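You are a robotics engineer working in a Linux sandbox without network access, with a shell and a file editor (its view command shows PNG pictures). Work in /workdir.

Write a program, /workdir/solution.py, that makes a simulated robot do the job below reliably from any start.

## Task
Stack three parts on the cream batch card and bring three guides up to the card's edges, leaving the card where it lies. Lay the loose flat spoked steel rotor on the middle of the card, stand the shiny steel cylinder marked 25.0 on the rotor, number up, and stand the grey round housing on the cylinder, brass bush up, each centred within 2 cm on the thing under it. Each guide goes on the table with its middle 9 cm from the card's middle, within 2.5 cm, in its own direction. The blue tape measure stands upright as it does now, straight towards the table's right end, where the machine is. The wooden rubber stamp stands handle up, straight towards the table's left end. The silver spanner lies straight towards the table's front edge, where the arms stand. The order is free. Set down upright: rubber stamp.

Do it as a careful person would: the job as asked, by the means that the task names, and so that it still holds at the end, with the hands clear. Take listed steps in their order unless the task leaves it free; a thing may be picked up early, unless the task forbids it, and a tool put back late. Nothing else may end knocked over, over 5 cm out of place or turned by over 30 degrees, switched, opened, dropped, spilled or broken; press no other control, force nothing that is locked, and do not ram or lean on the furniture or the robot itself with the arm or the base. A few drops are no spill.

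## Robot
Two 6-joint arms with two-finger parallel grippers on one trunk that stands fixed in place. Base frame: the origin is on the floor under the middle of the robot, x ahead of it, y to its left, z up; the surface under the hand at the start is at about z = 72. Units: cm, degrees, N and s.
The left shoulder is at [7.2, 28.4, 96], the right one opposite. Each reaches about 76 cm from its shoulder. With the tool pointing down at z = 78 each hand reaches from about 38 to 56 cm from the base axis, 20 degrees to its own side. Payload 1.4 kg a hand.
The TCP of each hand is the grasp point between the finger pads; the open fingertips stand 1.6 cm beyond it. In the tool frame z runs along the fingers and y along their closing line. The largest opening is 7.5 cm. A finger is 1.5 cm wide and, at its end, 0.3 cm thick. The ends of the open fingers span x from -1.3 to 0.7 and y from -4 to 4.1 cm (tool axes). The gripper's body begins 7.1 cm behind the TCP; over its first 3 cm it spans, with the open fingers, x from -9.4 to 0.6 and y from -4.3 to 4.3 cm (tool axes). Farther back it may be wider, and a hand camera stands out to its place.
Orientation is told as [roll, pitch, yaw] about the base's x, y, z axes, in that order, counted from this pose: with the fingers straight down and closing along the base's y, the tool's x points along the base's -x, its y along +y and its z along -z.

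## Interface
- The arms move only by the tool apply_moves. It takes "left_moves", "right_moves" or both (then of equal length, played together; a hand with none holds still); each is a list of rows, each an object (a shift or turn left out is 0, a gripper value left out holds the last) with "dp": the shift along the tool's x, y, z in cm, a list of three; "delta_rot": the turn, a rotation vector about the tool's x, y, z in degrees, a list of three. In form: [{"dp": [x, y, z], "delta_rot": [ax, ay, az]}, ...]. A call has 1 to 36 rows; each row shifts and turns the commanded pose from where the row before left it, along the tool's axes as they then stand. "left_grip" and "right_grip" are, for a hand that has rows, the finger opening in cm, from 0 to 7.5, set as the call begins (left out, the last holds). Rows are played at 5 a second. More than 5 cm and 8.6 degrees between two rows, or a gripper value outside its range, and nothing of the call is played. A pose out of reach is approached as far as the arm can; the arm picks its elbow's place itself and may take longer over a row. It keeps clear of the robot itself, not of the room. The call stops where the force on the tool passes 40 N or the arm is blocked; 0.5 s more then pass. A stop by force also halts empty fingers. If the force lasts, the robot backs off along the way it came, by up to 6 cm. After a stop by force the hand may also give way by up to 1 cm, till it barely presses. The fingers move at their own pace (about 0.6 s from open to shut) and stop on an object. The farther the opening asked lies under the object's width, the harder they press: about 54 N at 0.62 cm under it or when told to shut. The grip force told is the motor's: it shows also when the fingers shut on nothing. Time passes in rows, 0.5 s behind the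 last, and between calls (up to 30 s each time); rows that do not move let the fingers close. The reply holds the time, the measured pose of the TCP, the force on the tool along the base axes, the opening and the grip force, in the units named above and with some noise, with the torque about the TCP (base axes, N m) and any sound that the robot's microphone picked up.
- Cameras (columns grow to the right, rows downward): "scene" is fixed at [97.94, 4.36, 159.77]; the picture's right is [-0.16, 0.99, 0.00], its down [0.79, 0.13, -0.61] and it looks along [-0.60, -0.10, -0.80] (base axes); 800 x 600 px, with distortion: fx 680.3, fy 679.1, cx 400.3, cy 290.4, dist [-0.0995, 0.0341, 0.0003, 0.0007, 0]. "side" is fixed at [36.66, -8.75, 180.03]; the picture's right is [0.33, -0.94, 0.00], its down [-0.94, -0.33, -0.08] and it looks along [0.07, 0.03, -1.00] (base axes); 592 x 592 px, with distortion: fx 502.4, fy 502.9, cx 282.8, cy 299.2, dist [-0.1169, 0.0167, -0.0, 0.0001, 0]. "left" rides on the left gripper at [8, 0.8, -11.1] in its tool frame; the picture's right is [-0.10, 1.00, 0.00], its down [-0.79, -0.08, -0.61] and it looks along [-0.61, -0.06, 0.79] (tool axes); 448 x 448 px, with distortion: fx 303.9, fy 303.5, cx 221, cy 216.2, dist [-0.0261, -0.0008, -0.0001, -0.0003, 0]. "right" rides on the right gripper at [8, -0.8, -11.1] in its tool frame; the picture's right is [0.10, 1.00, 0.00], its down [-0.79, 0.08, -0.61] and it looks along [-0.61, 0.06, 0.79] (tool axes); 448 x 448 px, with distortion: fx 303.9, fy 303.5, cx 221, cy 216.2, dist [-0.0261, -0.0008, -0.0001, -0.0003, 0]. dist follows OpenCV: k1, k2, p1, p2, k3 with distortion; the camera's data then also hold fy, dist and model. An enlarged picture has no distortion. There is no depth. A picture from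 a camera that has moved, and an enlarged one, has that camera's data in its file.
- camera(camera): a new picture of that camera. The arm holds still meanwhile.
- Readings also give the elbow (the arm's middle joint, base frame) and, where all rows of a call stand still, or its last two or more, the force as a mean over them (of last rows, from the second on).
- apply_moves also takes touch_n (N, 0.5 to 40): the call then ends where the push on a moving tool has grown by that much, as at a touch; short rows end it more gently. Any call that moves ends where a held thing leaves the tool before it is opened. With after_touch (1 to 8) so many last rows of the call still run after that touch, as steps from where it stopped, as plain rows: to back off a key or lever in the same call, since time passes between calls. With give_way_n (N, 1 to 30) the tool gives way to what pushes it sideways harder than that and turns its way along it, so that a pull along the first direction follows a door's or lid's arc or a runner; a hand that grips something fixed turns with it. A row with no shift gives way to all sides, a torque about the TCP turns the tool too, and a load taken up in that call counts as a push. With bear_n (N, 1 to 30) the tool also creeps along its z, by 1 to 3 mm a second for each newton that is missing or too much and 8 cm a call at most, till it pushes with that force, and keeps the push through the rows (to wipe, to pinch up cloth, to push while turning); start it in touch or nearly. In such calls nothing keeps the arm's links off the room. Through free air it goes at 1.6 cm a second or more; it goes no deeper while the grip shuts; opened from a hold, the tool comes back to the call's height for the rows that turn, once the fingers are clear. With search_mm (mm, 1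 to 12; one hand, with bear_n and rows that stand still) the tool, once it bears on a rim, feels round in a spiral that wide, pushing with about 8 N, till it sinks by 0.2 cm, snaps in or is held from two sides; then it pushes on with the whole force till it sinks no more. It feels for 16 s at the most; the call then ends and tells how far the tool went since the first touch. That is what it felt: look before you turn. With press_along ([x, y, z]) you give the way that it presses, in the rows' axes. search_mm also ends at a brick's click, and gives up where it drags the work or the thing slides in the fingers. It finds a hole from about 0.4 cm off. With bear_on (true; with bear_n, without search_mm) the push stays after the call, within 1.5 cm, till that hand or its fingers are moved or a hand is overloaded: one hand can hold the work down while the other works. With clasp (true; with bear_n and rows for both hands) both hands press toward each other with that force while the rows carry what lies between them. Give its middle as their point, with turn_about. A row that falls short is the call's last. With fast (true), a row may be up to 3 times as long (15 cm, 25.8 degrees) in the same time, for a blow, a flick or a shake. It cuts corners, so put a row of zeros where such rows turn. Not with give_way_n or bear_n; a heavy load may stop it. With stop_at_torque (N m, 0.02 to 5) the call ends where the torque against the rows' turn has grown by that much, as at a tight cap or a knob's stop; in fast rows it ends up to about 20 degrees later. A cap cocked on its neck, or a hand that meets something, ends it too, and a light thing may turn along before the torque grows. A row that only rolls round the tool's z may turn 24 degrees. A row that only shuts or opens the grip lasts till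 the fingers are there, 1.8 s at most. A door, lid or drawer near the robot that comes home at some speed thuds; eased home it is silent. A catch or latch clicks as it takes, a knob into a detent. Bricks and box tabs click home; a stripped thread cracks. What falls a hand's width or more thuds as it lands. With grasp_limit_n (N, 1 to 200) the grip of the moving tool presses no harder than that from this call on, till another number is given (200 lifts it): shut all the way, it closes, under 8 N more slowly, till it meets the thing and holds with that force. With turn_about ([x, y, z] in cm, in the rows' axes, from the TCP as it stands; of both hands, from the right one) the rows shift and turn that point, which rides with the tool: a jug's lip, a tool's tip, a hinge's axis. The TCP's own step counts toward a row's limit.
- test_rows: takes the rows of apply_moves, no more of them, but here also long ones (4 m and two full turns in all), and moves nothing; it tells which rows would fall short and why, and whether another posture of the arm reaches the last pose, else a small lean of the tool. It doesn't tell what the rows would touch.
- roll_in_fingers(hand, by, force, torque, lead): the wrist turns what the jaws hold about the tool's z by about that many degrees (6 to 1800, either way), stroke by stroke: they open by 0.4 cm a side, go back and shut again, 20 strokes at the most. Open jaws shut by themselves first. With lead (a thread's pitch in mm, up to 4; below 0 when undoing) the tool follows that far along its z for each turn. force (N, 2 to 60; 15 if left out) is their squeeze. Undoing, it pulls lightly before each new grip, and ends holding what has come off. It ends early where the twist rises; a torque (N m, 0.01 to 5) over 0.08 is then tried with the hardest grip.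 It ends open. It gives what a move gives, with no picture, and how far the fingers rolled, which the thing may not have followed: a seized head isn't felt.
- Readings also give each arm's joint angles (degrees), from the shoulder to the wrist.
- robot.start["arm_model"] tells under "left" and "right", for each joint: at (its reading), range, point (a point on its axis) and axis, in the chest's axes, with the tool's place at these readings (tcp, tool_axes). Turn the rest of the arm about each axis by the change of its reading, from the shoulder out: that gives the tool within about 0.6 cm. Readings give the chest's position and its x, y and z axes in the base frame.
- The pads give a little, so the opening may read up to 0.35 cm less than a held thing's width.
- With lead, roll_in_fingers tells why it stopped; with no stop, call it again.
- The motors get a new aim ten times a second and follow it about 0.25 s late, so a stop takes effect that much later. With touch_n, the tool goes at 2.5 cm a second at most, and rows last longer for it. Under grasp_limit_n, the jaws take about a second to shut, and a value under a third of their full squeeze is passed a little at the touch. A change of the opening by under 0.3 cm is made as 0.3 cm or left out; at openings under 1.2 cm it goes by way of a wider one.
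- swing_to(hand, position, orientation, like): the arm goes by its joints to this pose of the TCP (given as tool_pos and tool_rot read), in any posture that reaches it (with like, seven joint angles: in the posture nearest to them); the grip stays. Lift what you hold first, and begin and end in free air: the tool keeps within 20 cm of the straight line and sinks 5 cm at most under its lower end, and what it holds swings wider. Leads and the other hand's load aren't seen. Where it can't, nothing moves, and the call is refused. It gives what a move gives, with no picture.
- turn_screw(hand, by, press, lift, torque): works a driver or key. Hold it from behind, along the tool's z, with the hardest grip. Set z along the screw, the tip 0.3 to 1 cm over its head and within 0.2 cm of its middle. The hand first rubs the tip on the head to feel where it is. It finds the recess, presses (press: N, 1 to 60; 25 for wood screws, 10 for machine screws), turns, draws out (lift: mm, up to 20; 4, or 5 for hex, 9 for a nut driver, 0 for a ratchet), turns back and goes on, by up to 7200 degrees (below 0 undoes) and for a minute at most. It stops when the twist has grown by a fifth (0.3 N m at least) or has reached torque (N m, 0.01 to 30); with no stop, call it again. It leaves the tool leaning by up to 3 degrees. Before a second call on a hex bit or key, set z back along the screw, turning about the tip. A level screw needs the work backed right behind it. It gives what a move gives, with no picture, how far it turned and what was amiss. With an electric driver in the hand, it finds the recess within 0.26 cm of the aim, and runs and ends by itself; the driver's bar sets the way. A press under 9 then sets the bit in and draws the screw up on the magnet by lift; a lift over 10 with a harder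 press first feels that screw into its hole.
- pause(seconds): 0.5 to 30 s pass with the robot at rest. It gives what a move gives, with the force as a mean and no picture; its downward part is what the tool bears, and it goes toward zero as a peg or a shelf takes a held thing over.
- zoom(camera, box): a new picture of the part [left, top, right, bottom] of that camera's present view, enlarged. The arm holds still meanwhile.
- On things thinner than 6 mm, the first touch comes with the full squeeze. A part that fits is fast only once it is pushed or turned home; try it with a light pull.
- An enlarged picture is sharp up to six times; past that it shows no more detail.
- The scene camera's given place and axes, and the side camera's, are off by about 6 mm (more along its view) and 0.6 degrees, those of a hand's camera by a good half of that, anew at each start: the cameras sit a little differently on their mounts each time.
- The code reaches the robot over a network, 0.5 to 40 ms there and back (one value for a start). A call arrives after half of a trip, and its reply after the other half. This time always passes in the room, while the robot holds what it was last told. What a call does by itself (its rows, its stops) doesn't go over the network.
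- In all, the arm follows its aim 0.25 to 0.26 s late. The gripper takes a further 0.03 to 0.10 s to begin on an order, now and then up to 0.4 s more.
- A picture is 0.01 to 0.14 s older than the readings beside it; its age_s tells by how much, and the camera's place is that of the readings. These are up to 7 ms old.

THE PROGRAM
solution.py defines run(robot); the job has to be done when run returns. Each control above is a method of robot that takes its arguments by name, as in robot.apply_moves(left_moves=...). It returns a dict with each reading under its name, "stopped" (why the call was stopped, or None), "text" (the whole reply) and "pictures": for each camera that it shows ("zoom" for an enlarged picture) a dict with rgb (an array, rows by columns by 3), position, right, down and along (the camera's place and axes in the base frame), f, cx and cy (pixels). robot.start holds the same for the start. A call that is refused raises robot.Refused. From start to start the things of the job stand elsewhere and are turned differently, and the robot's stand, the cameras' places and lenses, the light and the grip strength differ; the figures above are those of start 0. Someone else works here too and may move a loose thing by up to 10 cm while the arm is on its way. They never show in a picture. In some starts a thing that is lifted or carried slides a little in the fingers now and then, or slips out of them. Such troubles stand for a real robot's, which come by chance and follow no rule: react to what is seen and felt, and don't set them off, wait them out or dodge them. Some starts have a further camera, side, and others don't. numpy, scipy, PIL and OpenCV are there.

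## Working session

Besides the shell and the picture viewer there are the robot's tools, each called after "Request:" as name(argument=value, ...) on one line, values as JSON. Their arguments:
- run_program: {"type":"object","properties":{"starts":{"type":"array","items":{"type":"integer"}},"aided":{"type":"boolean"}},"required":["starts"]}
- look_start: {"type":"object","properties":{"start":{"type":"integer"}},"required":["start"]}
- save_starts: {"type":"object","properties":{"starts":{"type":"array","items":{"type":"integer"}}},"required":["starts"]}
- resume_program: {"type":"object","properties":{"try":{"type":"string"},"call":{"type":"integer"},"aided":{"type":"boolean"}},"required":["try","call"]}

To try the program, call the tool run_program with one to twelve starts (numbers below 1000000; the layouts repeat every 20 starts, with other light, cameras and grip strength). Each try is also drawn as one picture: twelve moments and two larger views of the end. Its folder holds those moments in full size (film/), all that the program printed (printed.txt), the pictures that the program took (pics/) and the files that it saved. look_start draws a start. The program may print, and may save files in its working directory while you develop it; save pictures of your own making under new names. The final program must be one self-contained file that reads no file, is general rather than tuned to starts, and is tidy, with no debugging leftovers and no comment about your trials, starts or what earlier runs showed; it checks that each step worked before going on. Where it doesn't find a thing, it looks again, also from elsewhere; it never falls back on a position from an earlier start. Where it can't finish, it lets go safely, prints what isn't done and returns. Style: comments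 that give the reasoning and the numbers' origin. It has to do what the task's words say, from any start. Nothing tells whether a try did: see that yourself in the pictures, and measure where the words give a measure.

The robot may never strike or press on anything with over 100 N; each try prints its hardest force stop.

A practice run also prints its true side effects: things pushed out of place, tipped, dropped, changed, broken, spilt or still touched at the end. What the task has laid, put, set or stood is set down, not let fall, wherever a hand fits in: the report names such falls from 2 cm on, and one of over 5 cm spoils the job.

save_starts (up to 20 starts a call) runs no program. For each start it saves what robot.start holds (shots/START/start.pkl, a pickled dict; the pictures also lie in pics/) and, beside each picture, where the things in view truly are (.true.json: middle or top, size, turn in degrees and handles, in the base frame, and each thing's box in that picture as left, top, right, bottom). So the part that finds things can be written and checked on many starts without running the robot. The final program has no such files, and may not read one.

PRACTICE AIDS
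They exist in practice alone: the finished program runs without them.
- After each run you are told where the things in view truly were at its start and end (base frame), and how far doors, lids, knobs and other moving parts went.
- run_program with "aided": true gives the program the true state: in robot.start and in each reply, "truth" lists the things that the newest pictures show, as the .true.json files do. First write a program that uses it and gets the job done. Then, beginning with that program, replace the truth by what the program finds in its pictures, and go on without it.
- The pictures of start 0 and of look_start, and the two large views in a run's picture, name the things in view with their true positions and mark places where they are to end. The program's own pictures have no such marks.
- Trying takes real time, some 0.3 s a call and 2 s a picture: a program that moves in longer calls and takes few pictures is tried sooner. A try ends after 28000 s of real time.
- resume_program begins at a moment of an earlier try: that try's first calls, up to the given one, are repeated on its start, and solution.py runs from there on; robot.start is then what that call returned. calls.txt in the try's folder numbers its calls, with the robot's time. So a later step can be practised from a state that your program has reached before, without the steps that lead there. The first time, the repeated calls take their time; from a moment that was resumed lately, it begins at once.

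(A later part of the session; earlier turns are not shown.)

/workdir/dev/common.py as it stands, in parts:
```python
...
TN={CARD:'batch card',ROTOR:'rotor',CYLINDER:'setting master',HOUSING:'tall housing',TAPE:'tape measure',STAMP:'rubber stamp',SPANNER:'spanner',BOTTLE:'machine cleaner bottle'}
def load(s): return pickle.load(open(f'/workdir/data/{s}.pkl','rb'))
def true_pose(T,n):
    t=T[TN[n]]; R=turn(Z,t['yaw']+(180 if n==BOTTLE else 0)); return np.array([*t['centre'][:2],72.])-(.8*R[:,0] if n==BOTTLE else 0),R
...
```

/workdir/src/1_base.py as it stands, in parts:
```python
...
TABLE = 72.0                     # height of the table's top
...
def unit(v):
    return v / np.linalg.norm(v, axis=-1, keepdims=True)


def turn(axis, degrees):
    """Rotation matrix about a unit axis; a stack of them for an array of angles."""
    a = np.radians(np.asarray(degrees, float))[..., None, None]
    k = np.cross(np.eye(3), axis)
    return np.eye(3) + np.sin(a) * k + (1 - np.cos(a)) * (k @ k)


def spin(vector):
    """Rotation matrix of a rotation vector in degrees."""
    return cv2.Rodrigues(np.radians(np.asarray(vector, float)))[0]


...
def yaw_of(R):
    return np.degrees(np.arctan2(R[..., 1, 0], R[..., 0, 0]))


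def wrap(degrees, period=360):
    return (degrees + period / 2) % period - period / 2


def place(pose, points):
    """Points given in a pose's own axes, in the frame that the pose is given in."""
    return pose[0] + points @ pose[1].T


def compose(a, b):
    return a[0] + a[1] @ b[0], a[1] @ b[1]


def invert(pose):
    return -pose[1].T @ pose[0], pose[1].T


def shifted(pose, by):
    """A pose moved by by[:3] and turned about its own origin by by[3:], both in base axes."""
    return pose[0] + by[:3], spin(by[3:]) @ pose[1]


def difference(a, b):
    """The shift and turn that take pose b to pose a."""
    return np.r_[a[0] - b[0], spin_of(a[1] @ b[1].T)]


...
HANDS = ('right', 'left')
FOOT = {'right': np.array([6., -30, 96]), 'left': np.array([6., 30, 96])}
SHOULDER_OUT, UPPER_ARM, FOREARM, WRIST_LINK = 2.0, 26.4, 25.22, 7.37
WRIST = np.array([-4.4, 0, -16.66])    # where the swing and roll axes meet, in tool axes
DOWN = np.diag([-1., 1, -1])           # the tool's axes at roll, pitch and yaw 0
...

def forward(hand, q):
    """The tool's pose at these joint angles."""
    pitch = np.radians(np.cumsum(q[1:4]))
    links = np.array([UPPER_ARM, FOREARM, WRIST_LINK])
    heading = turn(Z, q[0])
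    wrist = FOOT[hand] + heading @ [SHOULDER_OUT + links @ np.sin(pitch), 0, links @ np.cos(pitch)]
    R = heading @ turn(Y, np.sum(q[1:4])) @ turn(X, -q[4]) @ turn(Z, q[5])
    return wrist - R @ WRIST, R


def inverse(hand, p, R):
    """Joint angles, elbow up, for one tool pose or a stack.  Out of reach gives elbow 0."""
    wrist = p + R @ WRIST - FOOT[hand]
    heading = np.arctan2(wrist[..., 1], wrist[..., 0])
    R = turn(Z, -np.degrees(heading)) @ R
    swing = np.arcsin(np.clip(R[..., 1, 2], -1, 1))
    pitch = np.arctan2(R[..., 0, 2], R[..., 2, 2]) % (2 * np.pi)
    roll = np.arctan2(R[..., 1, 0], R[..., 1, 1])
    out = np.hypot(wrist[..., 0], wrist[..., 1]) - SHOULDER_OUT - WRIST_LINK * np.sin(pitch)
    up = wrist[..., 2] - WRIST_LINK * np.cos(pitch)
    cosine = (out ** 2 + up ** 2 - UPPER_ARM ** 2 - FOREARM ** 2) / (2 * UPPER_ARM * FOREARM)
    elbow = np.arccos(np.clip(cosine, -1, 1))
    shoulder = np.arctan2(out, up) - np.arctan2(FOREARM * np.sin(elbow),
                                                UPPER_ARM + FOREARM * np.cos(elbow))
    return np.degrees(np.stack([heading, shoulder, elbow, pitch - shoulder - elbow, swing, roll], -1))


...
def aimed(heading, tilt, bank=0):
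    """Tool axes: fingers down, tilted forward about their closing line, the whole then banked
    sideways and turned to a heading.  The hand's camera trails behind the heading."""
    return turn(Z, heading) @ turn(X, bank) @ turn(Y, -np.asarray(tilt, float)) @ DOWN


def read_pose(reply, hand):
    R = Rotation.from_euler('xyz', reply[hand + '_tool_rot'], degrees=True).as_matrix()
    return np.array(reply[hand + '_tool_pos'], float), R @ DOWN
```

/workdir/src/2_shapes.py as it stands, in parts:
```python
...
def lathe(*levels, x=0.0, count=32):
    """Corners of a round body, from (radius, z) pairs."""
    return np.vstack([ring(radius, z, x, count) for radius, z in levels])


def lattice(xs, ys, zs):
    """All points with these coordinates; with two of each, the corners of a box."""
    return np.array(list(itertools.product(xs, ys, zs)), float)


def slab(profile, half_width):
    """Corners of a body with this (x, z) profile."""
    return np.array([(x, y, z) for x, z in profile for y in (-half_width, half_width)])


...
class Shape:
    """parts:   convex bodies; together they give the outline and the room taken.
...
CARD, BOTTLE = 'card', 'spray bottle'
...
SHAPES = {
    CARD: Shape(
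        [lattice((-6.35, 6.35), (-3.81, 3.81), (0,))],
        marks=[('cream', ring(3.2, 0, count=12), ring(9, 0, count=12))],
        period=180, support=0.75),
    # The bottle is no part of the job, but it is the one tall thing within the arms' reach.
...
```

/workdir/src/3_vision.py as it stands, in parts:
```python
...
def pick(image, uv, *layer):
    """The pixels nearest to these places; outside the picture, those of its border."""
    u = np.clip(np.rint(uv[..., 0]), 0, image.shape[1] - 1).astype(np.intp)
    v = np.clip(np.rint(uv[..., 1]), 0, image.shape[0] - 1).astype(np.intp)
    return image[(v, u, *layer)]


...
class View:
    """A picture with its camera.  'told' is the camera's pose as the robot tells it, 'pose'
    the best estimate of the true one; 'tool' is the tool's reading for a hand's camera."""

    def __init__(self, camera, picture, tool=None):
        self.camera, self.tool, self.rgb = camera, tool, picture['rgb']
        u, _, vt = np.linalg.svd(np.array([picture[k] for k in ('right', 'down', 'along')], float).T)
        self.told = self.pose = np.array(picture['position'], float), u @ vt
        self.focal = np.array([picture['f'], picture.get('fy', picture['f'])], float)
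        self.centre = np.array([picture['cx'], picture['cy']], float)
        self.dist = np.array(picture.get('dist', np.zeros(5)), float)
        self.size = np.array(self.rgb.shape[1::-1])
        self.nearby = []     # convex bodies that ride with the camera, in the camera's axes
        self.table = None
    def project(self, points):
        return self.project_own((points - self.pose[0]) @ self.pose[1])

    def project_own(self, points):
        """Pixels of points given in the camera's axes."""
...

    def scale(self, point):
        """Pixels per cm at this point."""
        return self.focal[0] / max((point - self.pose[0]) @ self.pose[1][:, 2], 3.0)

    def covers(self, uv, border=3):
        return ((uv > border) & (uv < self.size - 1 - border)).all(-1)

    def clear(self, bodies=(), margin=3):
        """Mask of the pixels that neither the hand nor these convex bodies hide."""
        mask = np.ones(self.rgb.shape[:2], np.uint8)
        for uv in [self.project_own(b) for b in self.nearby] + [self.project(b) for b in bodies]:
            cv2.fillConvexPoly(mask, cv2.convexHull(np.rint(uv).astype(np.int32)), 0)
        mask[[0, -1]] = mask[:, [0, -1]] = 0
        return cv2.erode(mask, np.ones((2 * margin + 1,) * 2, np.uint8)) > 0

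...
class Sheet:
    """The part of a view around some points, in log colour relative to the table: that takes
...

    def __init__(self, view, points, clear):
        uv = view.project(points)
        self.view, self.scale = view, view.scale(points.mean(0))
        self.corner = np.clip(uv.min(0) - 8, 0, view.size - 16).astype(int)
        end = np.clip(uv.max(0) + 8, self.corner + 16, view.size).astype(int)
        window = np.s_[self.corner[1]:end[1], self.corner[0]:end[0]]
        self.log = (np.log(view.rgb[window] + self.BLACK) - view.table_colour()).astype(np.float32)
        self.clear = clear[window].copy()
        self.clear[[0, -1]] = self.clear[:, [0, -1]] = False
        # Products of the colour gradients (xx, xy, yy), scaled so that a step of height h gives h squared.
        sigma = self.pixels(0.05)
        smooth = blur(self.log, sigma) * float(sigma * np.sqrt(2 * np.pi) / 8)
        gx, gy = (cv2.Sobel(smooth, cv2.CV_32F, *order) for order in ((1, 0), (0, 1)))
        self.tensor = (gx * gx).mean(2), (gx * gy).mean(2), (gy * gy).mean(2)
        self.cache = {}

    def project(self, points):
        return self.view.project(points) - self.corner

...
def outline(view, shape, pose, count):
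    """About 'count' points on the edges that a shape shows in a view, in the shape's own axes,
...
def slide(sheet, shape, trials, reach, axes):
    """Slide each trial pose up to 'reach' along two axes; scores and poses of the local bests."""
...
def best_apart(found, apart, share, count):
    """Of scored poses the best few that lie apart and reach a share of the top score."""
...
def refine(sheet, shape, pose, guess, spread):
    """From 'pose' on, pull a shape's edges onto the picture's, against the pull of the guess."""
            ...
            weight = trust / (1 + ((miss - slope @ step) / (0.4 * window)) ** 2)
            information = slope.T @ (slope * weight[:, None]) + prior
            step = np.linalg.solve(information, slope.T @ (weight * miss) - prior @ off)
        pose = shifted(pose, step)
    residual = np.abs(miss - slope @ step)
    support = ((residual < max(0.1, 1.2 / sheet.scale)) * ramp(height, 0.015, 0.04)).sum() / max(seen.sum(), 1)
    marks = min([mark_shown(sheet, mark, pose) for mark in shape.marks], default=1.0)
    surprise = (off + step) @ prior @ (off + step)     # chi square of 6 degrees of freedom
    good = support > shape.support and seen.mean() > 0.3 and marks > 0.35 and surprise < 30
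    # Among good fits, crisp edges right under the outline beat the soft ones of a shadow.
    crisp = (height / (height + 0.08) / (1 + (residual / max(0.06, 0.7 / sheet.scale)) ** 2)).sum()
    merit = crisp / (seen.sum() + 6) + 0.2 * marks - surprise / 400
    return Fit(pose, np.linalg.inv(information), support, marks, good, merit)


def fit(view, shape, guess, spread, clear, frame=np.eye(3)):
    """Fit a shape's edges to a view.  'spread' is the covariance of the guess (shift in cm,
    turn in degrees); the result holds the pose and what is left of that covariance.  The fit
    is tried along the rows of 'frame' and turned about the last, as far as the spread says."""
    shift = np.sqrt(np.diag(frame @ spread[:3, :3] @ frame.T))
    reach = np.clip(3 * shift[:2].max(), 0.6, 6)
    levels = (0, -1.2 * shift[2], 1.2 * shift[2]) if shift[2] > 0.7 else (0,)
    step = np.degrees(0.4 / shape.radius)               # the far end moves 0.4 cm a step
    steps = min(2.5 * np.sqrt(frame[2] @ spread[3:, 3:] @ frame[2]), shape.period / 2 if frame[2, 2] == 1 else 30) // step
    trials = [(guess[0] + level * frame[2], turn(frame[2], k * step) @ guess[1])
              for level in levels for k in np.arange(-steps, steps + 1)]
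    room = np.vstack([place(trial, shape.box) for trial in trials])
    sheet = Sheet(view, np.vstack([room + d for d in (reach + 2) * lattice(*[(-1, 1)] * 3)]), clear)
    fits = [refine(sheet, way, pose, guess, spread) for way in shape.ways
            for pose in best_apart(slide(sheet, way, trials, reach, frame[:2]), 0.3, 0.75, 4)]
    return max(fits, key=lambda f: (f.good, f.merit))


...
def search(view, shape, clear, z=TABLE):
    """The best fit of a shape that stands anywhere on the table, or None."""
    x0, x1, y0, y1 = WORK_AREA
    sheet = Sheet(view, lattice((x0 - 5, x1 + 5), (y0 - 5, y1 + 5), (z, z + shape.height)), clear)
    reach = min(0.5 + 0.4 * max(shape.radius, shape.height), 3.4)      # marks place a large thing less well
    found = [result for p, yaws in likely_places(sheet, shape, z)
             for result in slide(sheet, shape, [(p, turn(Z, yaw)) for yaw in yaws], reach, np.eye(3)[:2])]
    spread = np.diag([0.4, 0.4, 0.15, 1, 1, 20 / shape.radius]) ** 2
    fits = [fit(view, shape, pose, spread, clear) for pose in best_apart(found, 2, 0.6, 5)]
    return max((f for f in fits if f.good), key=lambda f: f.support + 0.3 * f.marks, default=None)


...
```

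```bash
cd /workdir; python3 - <<'E'
s=open('/workdir/src/1_base.py').read()
a=s.index('def forward(hand'); b=s.index('def inverse(hand')
s=s[:a]+'''def chain(hand, q):
    """Shoulder, elbow, wrist pitch joint and wrist, and the axes of the link between the last
    two, for one set of joint angles or a stack."""
    R = turn(Z, q[..., 0])
    points = [FOOT[hand] + SHOULDER_OUT * R[..., 0]]
    for joint, length in ((1, UPPER_ARM), (2, FOREARM), (3, WRIST_LINK)):
        R = R @ turn(Y, q[..., joint])
        points.append(points[-1] + length * R[..., 2])
    return points, R


def forward(hand, q):
    """The tool's pose at these joint angles."""
    points, R = chain(hand, q)
    R = R @ turn(X, -q[..., 4]) @ turn(Z, q[..., 5])
    return points[-1] - R @ WRIST, R


'''+s[b:]
s=s.replace('''    """Points given in a pose's own axes, in the frame that the pose is given in."""
    return pose[0] + points @ pose[1].T
''','''    """Points given in the axes of a pose, or of a stack of poses, in the outer frame."""
    moved = points @ np.swapaxes(pose[1], -1, -2)
    return moved + (pose[0][..., None, :] if points.ndim > 1 else pose[0])
''')
s=s.replace('''def difference(a, b):''','''def raised(pose, height):
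    return pose[0] + height * Z, pose[1]


def difference(a, b):''')
s=s.replace("turn(Y, -np.asarray(tilt, float))","turn(Y, -tilt)")
open('/workdir/src/1_base.py','w').write(s)
E
cat >> src/2_shapes.py <<'E'

# Sections through a finger in tool axes: z, x from, x to, thickness at the camera's side.
FINGER = [(1.6, -0.58, 0.53, 0.28), (-1.28, -2.65, 0.67, 0.68), (-4.5, -4.7, 0.67, 2.02)]
FINGERTIP = lattice(FINGER[0][1:3], (0,), FINGER[0][:1])
PLATFORM = lattice((-10, 16.5), (-43, 43), (78, 85.5))      # the beam that carries the arms


def fingers(opening):
    """The fingers' blades in tool axes; the first two bodies are their ends."""
    sections = [np.array([(x0, 0, z), (x1, 0, z), (x1, thick, z), (x0, 0.3, z)]) + opening / 2 * Y
                for z, x0, x1, thick in FINGER]
    return [np.vstack(pair) * [1, side, 1] for pair in zip(sections, sections[1:]) for side in (-1, 1)]


def gripper(opening):
    """The fingers' blades and roots, and the palm, in tool axes."""
    root = slab([(0.7, -4.5), (-5, -3.3), (-9.4, -5.5), (-9.4, -7), (0.7, -7)], 1.3) + (opening / 2 + 1.3) * Y
    return fingers(opening) + [root, root * [1, -1, 1], lattice((-9.4, 0.7), (-4.5, 4.5), (-9.5, -5.8))]


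def arm_bodies(hand, q, opening):
    """The convex bodies of a hand and its arm, for one set of joint angles or a stack."""
    motor = lathe((3.4, -9), (3.4, -20), x=WRIST[0], count=8)
    stalk = lattice((-1.5, 8), (-1.6, 1.6), (-13, -11.4))
    camera = lattice((7, 10.4), (-2.2, 2.2), (-13.6, -10.3))
    tool, (joints, link) = forward(hand, q), chain(hand, q)
    girth = unit(np.vstack([lattice(*[(-1, 1)] * 3), np.eye(3), -np.eye(3)])) * 4
    rods = [*zip(joints, joints[1:]), (joints[3], joints[3] - 7 * link[..., 0])]    # the last: the swing motor
    return ([place(tool, body) for body in gripper(opening) + [motor, stalk, camera]]
            + [np.concatenate([end[..., None, :] + girth for end in rod], -2) for rod in rods])
E
cat > src/4_belief.py <<'E'


# ---------------------------------------------------------------- what is where

Thing = namedtuple('Thing', 'pose hand under')    # pose: in the base frame, or in the holding hand's


class Belief:
    """A Kalman filter over named blocks of six errors each:

    a fixed camera:   shift and turn from where it is told to be
    (hand, 'mount'):  the same for that hand's camera, in tool axes
    (hand, 'joints'): what the joints' true angles differ by from their readings
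    (hand, 'play'):   shift and turn of the tool from backlash and bending; it fades with travel
    a thing:          shift and turn from the pose noted in self.things

    The starting spreads are the ones that the robot's description gives.  Those of the play
    are what is left in the hands' pictures once steady joint errors are fitted."""

    PLAY = np.array([0.2, 0.2, 0.2, 0.35, 0.35, 0.35])

    def __init__(self):
        keys = ['scene', 'side', *itertools.product(HANDS, ('mount', 'joints', 'play')), *SHAPES]
        self.index = {key: np.arange(6) + 6 * i for i, key in enumerate(keys)}
        self.x, self.P = np.zeros(6 * len(keys)), np.zeros((6 * len(keys),) * 2)
        self.things = {}
        self.q, self.opening = {}, {}       # each hand's latest readings
        for camera in ('scene', 'side'):
            self.restart(camera, [0.7] * 3 + [0.6] * 3)
        for hand in HANDS:
            self.restart((hand, 'mount'), [0.3] * 3 + [0.4] * 3)
            self.restart((hand, 'joints'), [1.2, 1.2, 1.5, 2.2, 2.2, 2.2])
            self.restart((hand, 'play'), self.PLAY)

    def restart(self, key, sigma):
        self.fade(key, 0, sigma)

    def fade(self, key, keep, sigma):
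        """Keep a share of what is known of a block and fill up with new doubt."""
        i = self.index[key]
        self.x[i] *= keep
        self.P[i] *= keep
        self.P[:, i] *= keep
        self.loosen(key, np.sqrt(1 - keep ** 2) * np.asarray(sigma))

    def loosen(self, key, sigma):
        i = self.index[key]
        self.P[i, i] += np.square(sigma)

    def read(self, reply):
        for hand in HANDS:
            q = inverse(hand, *read_pose(reply, hand))
            if hand in self.q:
                travel = np.abs(q - self.q[hand]).max()
                self.fade((hand, 'play'), np.exp(-travel / 40), self.PLAY)
            self.q[hand], self.opening[hand] = q, reply[hand + '_opening']

    # ---- poses, for the estimate or for a trial state x

    def error(self, key, x=None):
        return (self.x if x is None else x)[self.index[key]]

    def tool(self, hand, x=None):
        pose = forward(hand, self.q[hand] + self.error((hand, 'joints'), x))
        return shifted(pose, self.error((hand, 'play'), x))

    def readings_for(self, hand, pose):
        """The joint readings at which the tool truly has this pose, or these poses."""
        play = self.error((hand, 'play'))
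        return inverse(hand, pose[0] - play[:3], spin(-play[3:]) @ pose[1]) - self.error((hand, 'joints'))

    def camera(self, view, x=None):
        if view.camera not in HANDS:
            return shifted(view.told, self.error(view.camera, x))
        mount = compose(invert(forward(view.camera, self.q[view.camera])), view.told)
        return compose(self.tool(view.camera, x), shifted(mount, self.error((view.camera, 'mount'), x)))

    def pose(self, name, x=None):
        thing = self.things[name]
        pose = shifted(thing.pose, self.error(name, x))
        return compose(self.tool(thing.hand, x), pose) if thing.hand else pose

    def bodies(self, name):
        pose = self.pose(name)
        return [place(pose, part) for part in SHAPES[name].parts]

    def arm(self, hand):
        return arm_bodies(hand, self.q[hand] + self.error((hand, 'joints')), self.opening[hand])

    # ---- things come, go and change hands

    def stand(self, name, p, yaw, under=None, doubt=3.0):
        """Note a thing as upright on the table, or on the part under it."""
        z = self.pose(under)[0][2] + SHAPES[under].height if under else TABLE
        self.things[name] = Thing((np.r_[p[:2], z], turn(Z, yaw)), None, under)
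        height, tilt = (0.1, 2) if under else (0.03, 0.2)
        self.restart(name, [doubt, doubt, height, tilt, tilt, 10 if SHAPES[name].period else 0])

    def hold(self, name, hand):
        """Note a thing as held: the pads centre it and square it to their faces."""
        p, R = compose(invert(self.tool(hand)), self.pose(name))
        if GRIPS[name].lengthwise:
            R = turn(R[:, 2], wrap(np.degrees(np.arctan2(R[1, 0], R[1, 1])), 180) * -np.sign(R[2, 2] ** 2)) @ R
        self.things[name] = Thing((p * [1, 0, 1], R), hand, None)
        self.restart(name, [0.2, 0.1, 0.2, 1.5, 2, 1.5])
        self.fade((hand, 'play'), 0.7, self.PLAY)

    def held(self, hand):
        return next((name for name, thing in self.things.items() if thing.hand == hand), None)

    def on_top_of(self, name):
        return next((other for other, thing in self.things.items() if thing.under == name), None)

    def forget(self, name):
        """Drop a thing, and all that stood on it, from what is known."""
        while name in self.things:
            del self.things[name]
            name = self.on_top_of(name)

    # ---- pictures

    def view(self, camera, picture):
        view = View(camera, picture)
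        view.pose = self.camera(view)
        if camera in HANDS:
            to_camera = compose(invert(view.pose), self.tool(camera))
            view.nearby = [place(to_camera, body) for body in gripper(self.opening[camera])]
        return view

    def clear_for(self, view, name, others):
        """Mask of the pixels in which neither an arm nor one of the others can hide a thing."""
        def distance(thing):
            return np.linalg.norm(place(self.pose(thing), SHAPES[thing].middle) - view.pose[0])

        nearer = [other for other in others if other in self.things and other not in (name, CARD)
                  and (name == CARD or name not in self.things or distance(other) < distance(name))]
        bodies = [body for other in nearer for body in self.bodies(other)]
        return view.clear(bodies + [body for hand in HANDS if hand != view.camera for body in self.arm(hand)])

    def linearise(self, apparent, keys, noise):
        """Slope of an apparent pose over some blocks of the state, and that pose's covariance."""
        guess, H = apparent(self.x), np.zeros((6, len(self.x)))
        for i in {i for key in keys for i in self.index[key]}:
            x = self.x.copy()
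            x[i] += 0.01
            H[:, i] = difference(apparent(x), guess) / 0.01
        return guess, H, H @ self.P @ H.T + np.diag(np.square(noise))

    def update(self, guess, H, spread, found):
        """Take in a fit that was made against 'spread', so it already is the posterior."""
        gain = self.P @ H.T @ np.linalg.inv(spread)
        self.x += gain @ difference(found.pose, guess)
        self.P -= gain @ (spread - found.spread) @ gain.T
        self.P = (self.P + self.P.T) / 2

    def see_fingers(self, view):
        """Learn from its view of the fingers how a hand's camera is mounted."""
        hand, view = view.camera, copy.copy(view)
        view.nearby, view.pose = [], self.camera(view)

        def apparent(x):
            return compose(view.pose, compose(invert(self.camera(view, x)), self.tool(hand, x)))

        guess, H, spread = self.linearise(apparent, [(hand, 'mount')], [0.03] * 3 + [0.1] * 3)
        found = fit(view, Shape(fingers(self.opening[hand])), guess, spread, view.clear())
        if found.good:
            self.update(guess, H, spread, found)
        return found.good

    def see(self, view, name, rough=True):
        """Fit a known thing to a view.  True: seen; False: not there; None: out of sight.
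        Without 'rough' the thing is known to lie within a pixel or two of where it is noted."""
        view.pose, shape, pose = self.camera(view), SHAPES[name], self.pose(name)
        depth = (place(pose, shape.middle) - view.pose[0]) @ view.pose[1][:, 2]
        if depth < 4:
            return None
        clear = self.clear_for(view, name, self.things)
        in_sight = pick(clear, view.project(place(pose, outline(view, shape, pose, 60)[0]))).mean()
        if in_sight < 0.35:
            return None

        def apparent(x):
            return compose(view.pose, compose(invert(self.camera(view, x)), self.pose(name, x)))

        holder = self.things[name].hand
        keys = [name] + ([] if view.camera in HANDS else [view.camera])
        keys += itertools.product({holder, view.camera} & set(HANDS), ('mount', 'joints', 'play'))
        # A fit is good to about a thousandth or two of the distance; looks at a glancing angle
        # or in glare are the worst.
        guess, H, spread = self.linearise(apparent, keys, [0.04 + 0.0012 * depth] * 3 + [0.5] * 3)
        # A held thing can only slide and turn in the plane of the pads.
        frame = self.tool(holder)[1].T[[2, 0, 1]] if holder else np.eye(3)
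        found = fit(view, shape, guess, spread, clear, frame, rough)
        if found.good:
            self.update(guess, H, spread, found)
            return True
        return False if in_sight > 0.6 else None

    def discover(self, view, name):
        """Search a view for a thing whose place is not known."""
        view.pose = self.camera(view)
        # SHAPES lists the most telling things first, and those cannot be mistaken for later ones.
        earlier = list(SHAPES)[:list(SHAPES).index(name)]
        found = search(view, SHAPES[name], self.clear_for(view, name, earlier))
        if not found:
            return False
        for other in list(self.things):
            if other != CARD != name and other in self.things and other not in earlier:
                if np.linalg.norm(self.pose(other)[0] - found.pose[0]) < 2:
                    self.forget(other)
        self.stand(name, found.pose[0], yaw_of(found.pose[1]), doubt=5)
        if not self.see(view, name, rough=False):
            self.forget(name)
        return name in self.things
E
python3 - <<'E'
s=open('/workdir/src/3_vision.py').read()
s=s.replace('''def fit(view, shape, guess, spread, clear, frame=np.eye(3)):''','''def fit(view, shape, guess, spread, clear, frame=np.eye(3), rough=True):''')
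s=s.replace('''    is tried along the rows of 'frame' and turned about the last, as far as the spread says."""
    shift = np.sqrt(np.diag(frame @ spread[:3, :3] @ frame.T))
''','''    is tried along the rows of 'frame' and turned about the last, as far as the spread says."""
    shift = np.sqrt(np.diag(frame @ spread[:3, :3] @ frame.T))
''')
a=s.index("    steps = min(2.5 * np.sqrt"); b=s.index("    return max(fits, key=lambda f: (f.good")
s=s[:a]+'''    turns = np.sqrt(frame[2] @ spread[3:, 3:] @ frame[2])
    steps = min(2.5 * turns, 30) // step if shape.period or frame[2, 2] < 1 else 0
    trials = [(guess[0] + level * frame[2], turn(frame[2], k * step) @ guess[1])
              for level in levels for k in np.arange(-steps, steps + 1)]
    room = np.vstack([place(trial, shape.box) for trial in trials])
    sheet = Sheet(view, np.vstack([room + d for d in (reach + 2.5) * lattice(*[(-1, 1)] * 3)]), clear)
    fits = [refine(sheet, way, pose, guess, spread) for way in shape.ways for pose in
            (best_apart(slide(sheet, way, trials, reach, frame[:2]), 0.3, 0.75, 4) if rough else [guess])]
'''+s[b:]
s=s.replace("seen.mean() > 0.3 and marks > 0.35 and surprise < 30","seen.mean() > 0.25 and marks > 0.15 and surprise < 30")
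s=s.replace("return max((f for f in fits if f.good), key=lambda f: f.support + 0.3 * f.marks, default=None)","return max((f for f in fits if f.good and f.marks > 0.35), key=lambda f: f.support + 0.3 * f.marks, default=None)")
s=s.replace('''    the best estimate of the true one; 'tool' is the tool's reading for a hand's camera."""

    def __init__(self, camera, picture, tool=None):
        self.camera, self.tool, self.rgb = camera, tool, picture['rgb']''','''    the best estimate of the true one."""

    def __init__(self, camera, picture):
        self.camera, self.rgb = camera, picture['rgb']''')
s=s.replace('''    def scale(self, point):
        """Pixels per cm at this point."""
        return self.focal[0] / max((point - self.pose[0]) @ self.pose[1][:, 2], 3.0)

    def covers(self, uv, border=3):
        return ((uv > border) & (uv < self.size - 1 - border)).all(-1)
''','''    def depth(self, points):
        return (points - self.pose[0]) @ self.pose[1][:, 2]
''')
s=s.replace('''    def __init__(self, view, points, clear):
        uv = view.project(points)
        self.view, self.scale = view, view.scale(points.mean(0))
''','''    def __init__(self, view, points, depth, clear):
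        uv = view.project(points)
        self.view, self.scale = view, view.focal[0] / max(depth, 5)       # pixels per cm
''')
s=s.replace("    sheet = Sheet(view, np.vstack([room + d for d in (reach + 2.5) * lattice(*[(-1, 1)] * 3)]), clear)",
"    room = np.vstack([room + d for d in (reach + 2.5) * lattice(*[(-1, 1)] * 3)])\n    sheet = Sheet(view, room, view.depth(place(guess, shape.middle)), clear)")
s=s.replace("    sheet = Sheet(view, lattice((x0 - 5, x1 + 5), (y0 - 5, y1 + 5), (z, z + shape.height)), clear)\n",
'''    room = lattice(np.arange(x0 - 6, x1 + 7, 3), np.arange(y0 - 6, y1 + 7, 3), (z, z + shape.height))
    room = room[pick(clear, view.project(room)) & (view.depth(room) > 5)]
    if len(room) < 4:
        return None
    sheet = Sheet(view, room, np.percentile(view.depth(room), 35), clear)
''')
s=s.replace('''        for uv in [self.project_own(b) for b in self.nearby] + [self.project(b) for b in bodies]:
''','''        ahead = [body for body in bodies if self.depth(body).max() > 0]
        for uv in [self.project_own(body) for body in self.nearby] + [self.project(body) for body in ahead]:
''')
open('/workdir/src/3_vision.py','w').write(s)
s=open('/workdir/src/4_belief.py').read()
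s=s.replace("depth = (place(pose, shape.middle) - view.pose[0]) @ view.pose[1][:, 2]","depth = view.depth(place(pose, shape.middle))")
s=s.replace("            R = turn(R[:, 2], wrap(np.degrees(np.arctan2(R[1, 0], R[1, 1])), 180) * -np.sign(R[2, 2] ** 2)) @ R","            R = R @ turn(Z, -wrap(np.degrees(np.arctan2(R[1, 0], R[1, 1])), 180))")
open('/workdir/src/4_belief.py','w').write(s)
E
cd dev; cat > t_cal.py <<'E'
from common import *
import sys
# replay the calibration runs through the filter
for s in (1,2,5,12):
    C=pickle.load(open(f'/workdir/runs/004_start{s}/cal.pkl','rb')); st=C['start']; T=C['T']; B=Belief(); B.read(st)
    for h in HANDS: print('fingers',B.see_fingers(B.view(h,st['pictures'][h])),end=' ')
    for cam in ('scene','side'):
        v=B.view(cam,st['pictures'][cam])
        for n in SHAPES:
            if n not in B.things: B.discover(v,n)
    err=lambda: ' '.join('%s(%.1f,%.1f)'%(n[:3],*(B.pose(n)[0]-true_pose(T,n)[0])[:2]) for n in B.things if TN[n] in T)
    print('\n',s,err()); out=[]; t0=time.time()
    for o in C['out']:
        h=o['h']; r=dict(st); e=Rotation.from_matrix(o['R']@DOWN).as_euler('xyz',degrees=True); r[h+'_tool_pos']=o['p']; r[h+'_tool_rot']=e
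        oh=[x for x in HANDS if x!=h][0]; r[oh+'_tool_pos']=[21,43*(1 if oh=='left' else -1),98]; r[oh+'_tool_rot']=[0,-15,0]
        B.read(r); v=B.view(h,o['pic']); p0=B.tool(h)[0]
        res=''.join({True:n[0].upper(),False:'!'+n[0],None:''}[B.see(v,n)] for n in list(B.things) if np.linalg.norm(B.pose(n)[0]-v.pose[0])<45)
        out.append('%s:%.1f'%(res,np.linalg.norm(B.tool(h)[0]-p0)))
    print(' '.join(out)); print(err(),'t',round(time.time()-t0), [B.error((h,'joints')).round(1) for h in HANDS])
E
python3 t_cal.py
```

```text
fingers True fingers True 
 1 car(-1.8,-1.5) spr(-1.7,-1.3) hou(-1.8,-1.6) rub(-2.1,-1.3) tap(-1.8,-1.5) rot(-2.0,-1.6) cyl(-1.9,-1.4) spa(-1.6,-1.4)
CC:1.5 CC:0.2 CC:0.2 CC:0.2 CC:0.1 CC:0.1 CC:0.1 CC:0.2 CRC:0.1 CC:0.1 CC:0.0 CC:0.1 CRC:0.1 CC:0.1 CC:0.1 C!c:0.1 CC:0.1 CR:0.1 CC:0.1 CC:0.1 CC:0.1 CC:0.0 CSC:0.2 CRC:0.1 CC:0.1 CRC:0.1 CRC:2.0 CRC:0.3 CC:0.2 CRC:0.2 CRC:0.1 CRC:0.2 CC:0.2 C!c:0.2 CC:0.1 CRC:0.1 CC:0.2 CC:0.1
car(-0.6,0.5) spr(-0.8,0.6) hou(-0.6,0.5) rub(-1.1,0.5) tap(-0.5,0.5) rot(-0.6,0.4) cyl(-0.7,0.5) spa(-0.4,0.6) t 6 [array([ 0.3, -0.8,  1.1,  0.6,  0.8,  1.1]), array([ 1.4,  0.9, -0.1,  3.3, -0.4,  1.8])]
fingers True fingers True 
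 2 car(-1.2,-0.4) spr(-1.4,0.1) hou(-0.8,-0.5) rub(-1.3,-0.1) tap(-0.9,-0.5) rot(-1.1,-0.5) cyl(-1.3,-0.3) spa(-0.7,-0.5)
CC:0.7 C:0.1 CRCS:0.2 CRC:0.1 CR:0.1 CR:0.1 CRC:0.2 CRC:0.2 CRC:0.2 CRC:0.1 CCS:0.1 CR!c:0.1 CRC:0.2 CRR:0.1 CRC:0.2 CRC:0.1 CRC:0.1 CC:0.3 CRC:0.1 CC:0.2 CRC:0.1 CRC:0.1 CRC:0.1 CRC:0.2 CRCS:0.3 CRC:0.1 CR:0.3 CTCS:0.2 CS:0.0 CR:0.1 C!rS:0.2 CHR:0.2 CR:0.0 CRCS:0.1 CRC:0.1 CRC:0.2 CR:0.1 CTR:0.2
car(0.0,-0.1) spr(-0.1,0.2) hou(0.2,-0.2) rub(-0.0,0.0) tap(0.0,-0.2) rot(0.1,-0.1) cyl(-0.1,-0.1) spa(-0.1,-0.1) t 7 [array([-0. , -0.3,  0.4,  0.1, -0.6, -0.1]), array([ 0.1, -0.1,  0.6, -0.3,  0.3, -0.2])]
fingers True fingers True 
 5 car(0.4,-0.9) spr(-0.1,-0.6) hou(0.6,-1.1) rub(0.1,-0.8) tap(0.7,-1.3) rot(0.3,-1.3) cyl(0.2,-1.0) spa(0.7,0.7)
CHRC:0.6 CC:0.3 CH:0.2 CHR:0.1 CH:0.1 CC:0.1 CHRC:0.1 CH:0.0 CHC:0.1 CC:0.1 CH:0.1 CHRC:0.1 CHC:0.0 CHR:0.2 CH:0.0 CH:0.0 CH:0.1 CHC:0.0 CHRC:0.1 CH:0.1 CH:0.1 CH:0.1 CR:0.2 CH:0.1 CH:0.1 CH:0.1 CH:0.5 CH:0.2 CH:0.2 CH:0.2 C:0.1 CH:0.1 C:0.1 CH:0.1 CH:0.1 CH:0.2 CH:0.0 CH:0.2
car(0.5,-0.3) spr(0.2,0.0) hou(0.5,-0.3) rub(0.4,-0.1) tap(0.6,-0.5) rot(0.4,-0.4) cyl(0.4,-0.2) spa(0.9,1.6) t 5 [array([-0.3, -0.4,  0.3, -0.5, -0.5,  1. ]), array([-0.6, -0.4,  0.6, -1.3,  1.6, -1.4])]
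fingers True fingers True 
 12 car(-0.2,-0.6) spr(-0.2,-0.5) hou(0.0,-1.0) rub(-0.3,-0.5) tap(-0.2,-0.9) rot(0.0,-0.7) cyl(-0.2,-0.7) spa(-0.6,-1.3)
CRC:1.3 CRC:0.3 CR:0.4 CRC:0.1 CRC:0.1 CRCS:0.2 CR:0.1 CRRC:0.1 CRRC:0.1 CRRC:0.1 CRRC:0.0 CRRC:0.0 CRC:0.1 CRC:0.1 CRRC:0.1 CRRC:0.1 CRC:0.1 CRRC:0.1 CRRC:0.1 CRRC:0.1 CRRC:0.1 CRC:0.1 CRRC:0.1 CC:0.1 CRRC:0.1 CRC:0.1 CC:0.6 CRC:0.3 CR:0.1 CRC:0.0 CRC:0.1 CRC:0.1 CRC:0.1 CRC:0.1 CR!rC:0.0 CRC:0.1 CRC:0.1 CRC:0.1
car(-0.5,-0.5) spr(-0.4,-0.4) hou(-0.5,-0.8) rub(-0.4,-0.3) tap(-0.7,-0.7) rot(-0.5,-0.6) cyl(-0.5,-0.5) spa(-0.8,-0.4) t 6 [array([-0.5, -0.3,  0.7,  1.9, -1.4,  3.1]), array([-1.3, -0.5,  0.8, -0.3,  1.7,  0.5])]/tmp/sol_joined.py:28: RuntimeWarning: invalid value encountered in divide
  return v / np.linalg.norm(v, axis=-1, keepdims=True)
```

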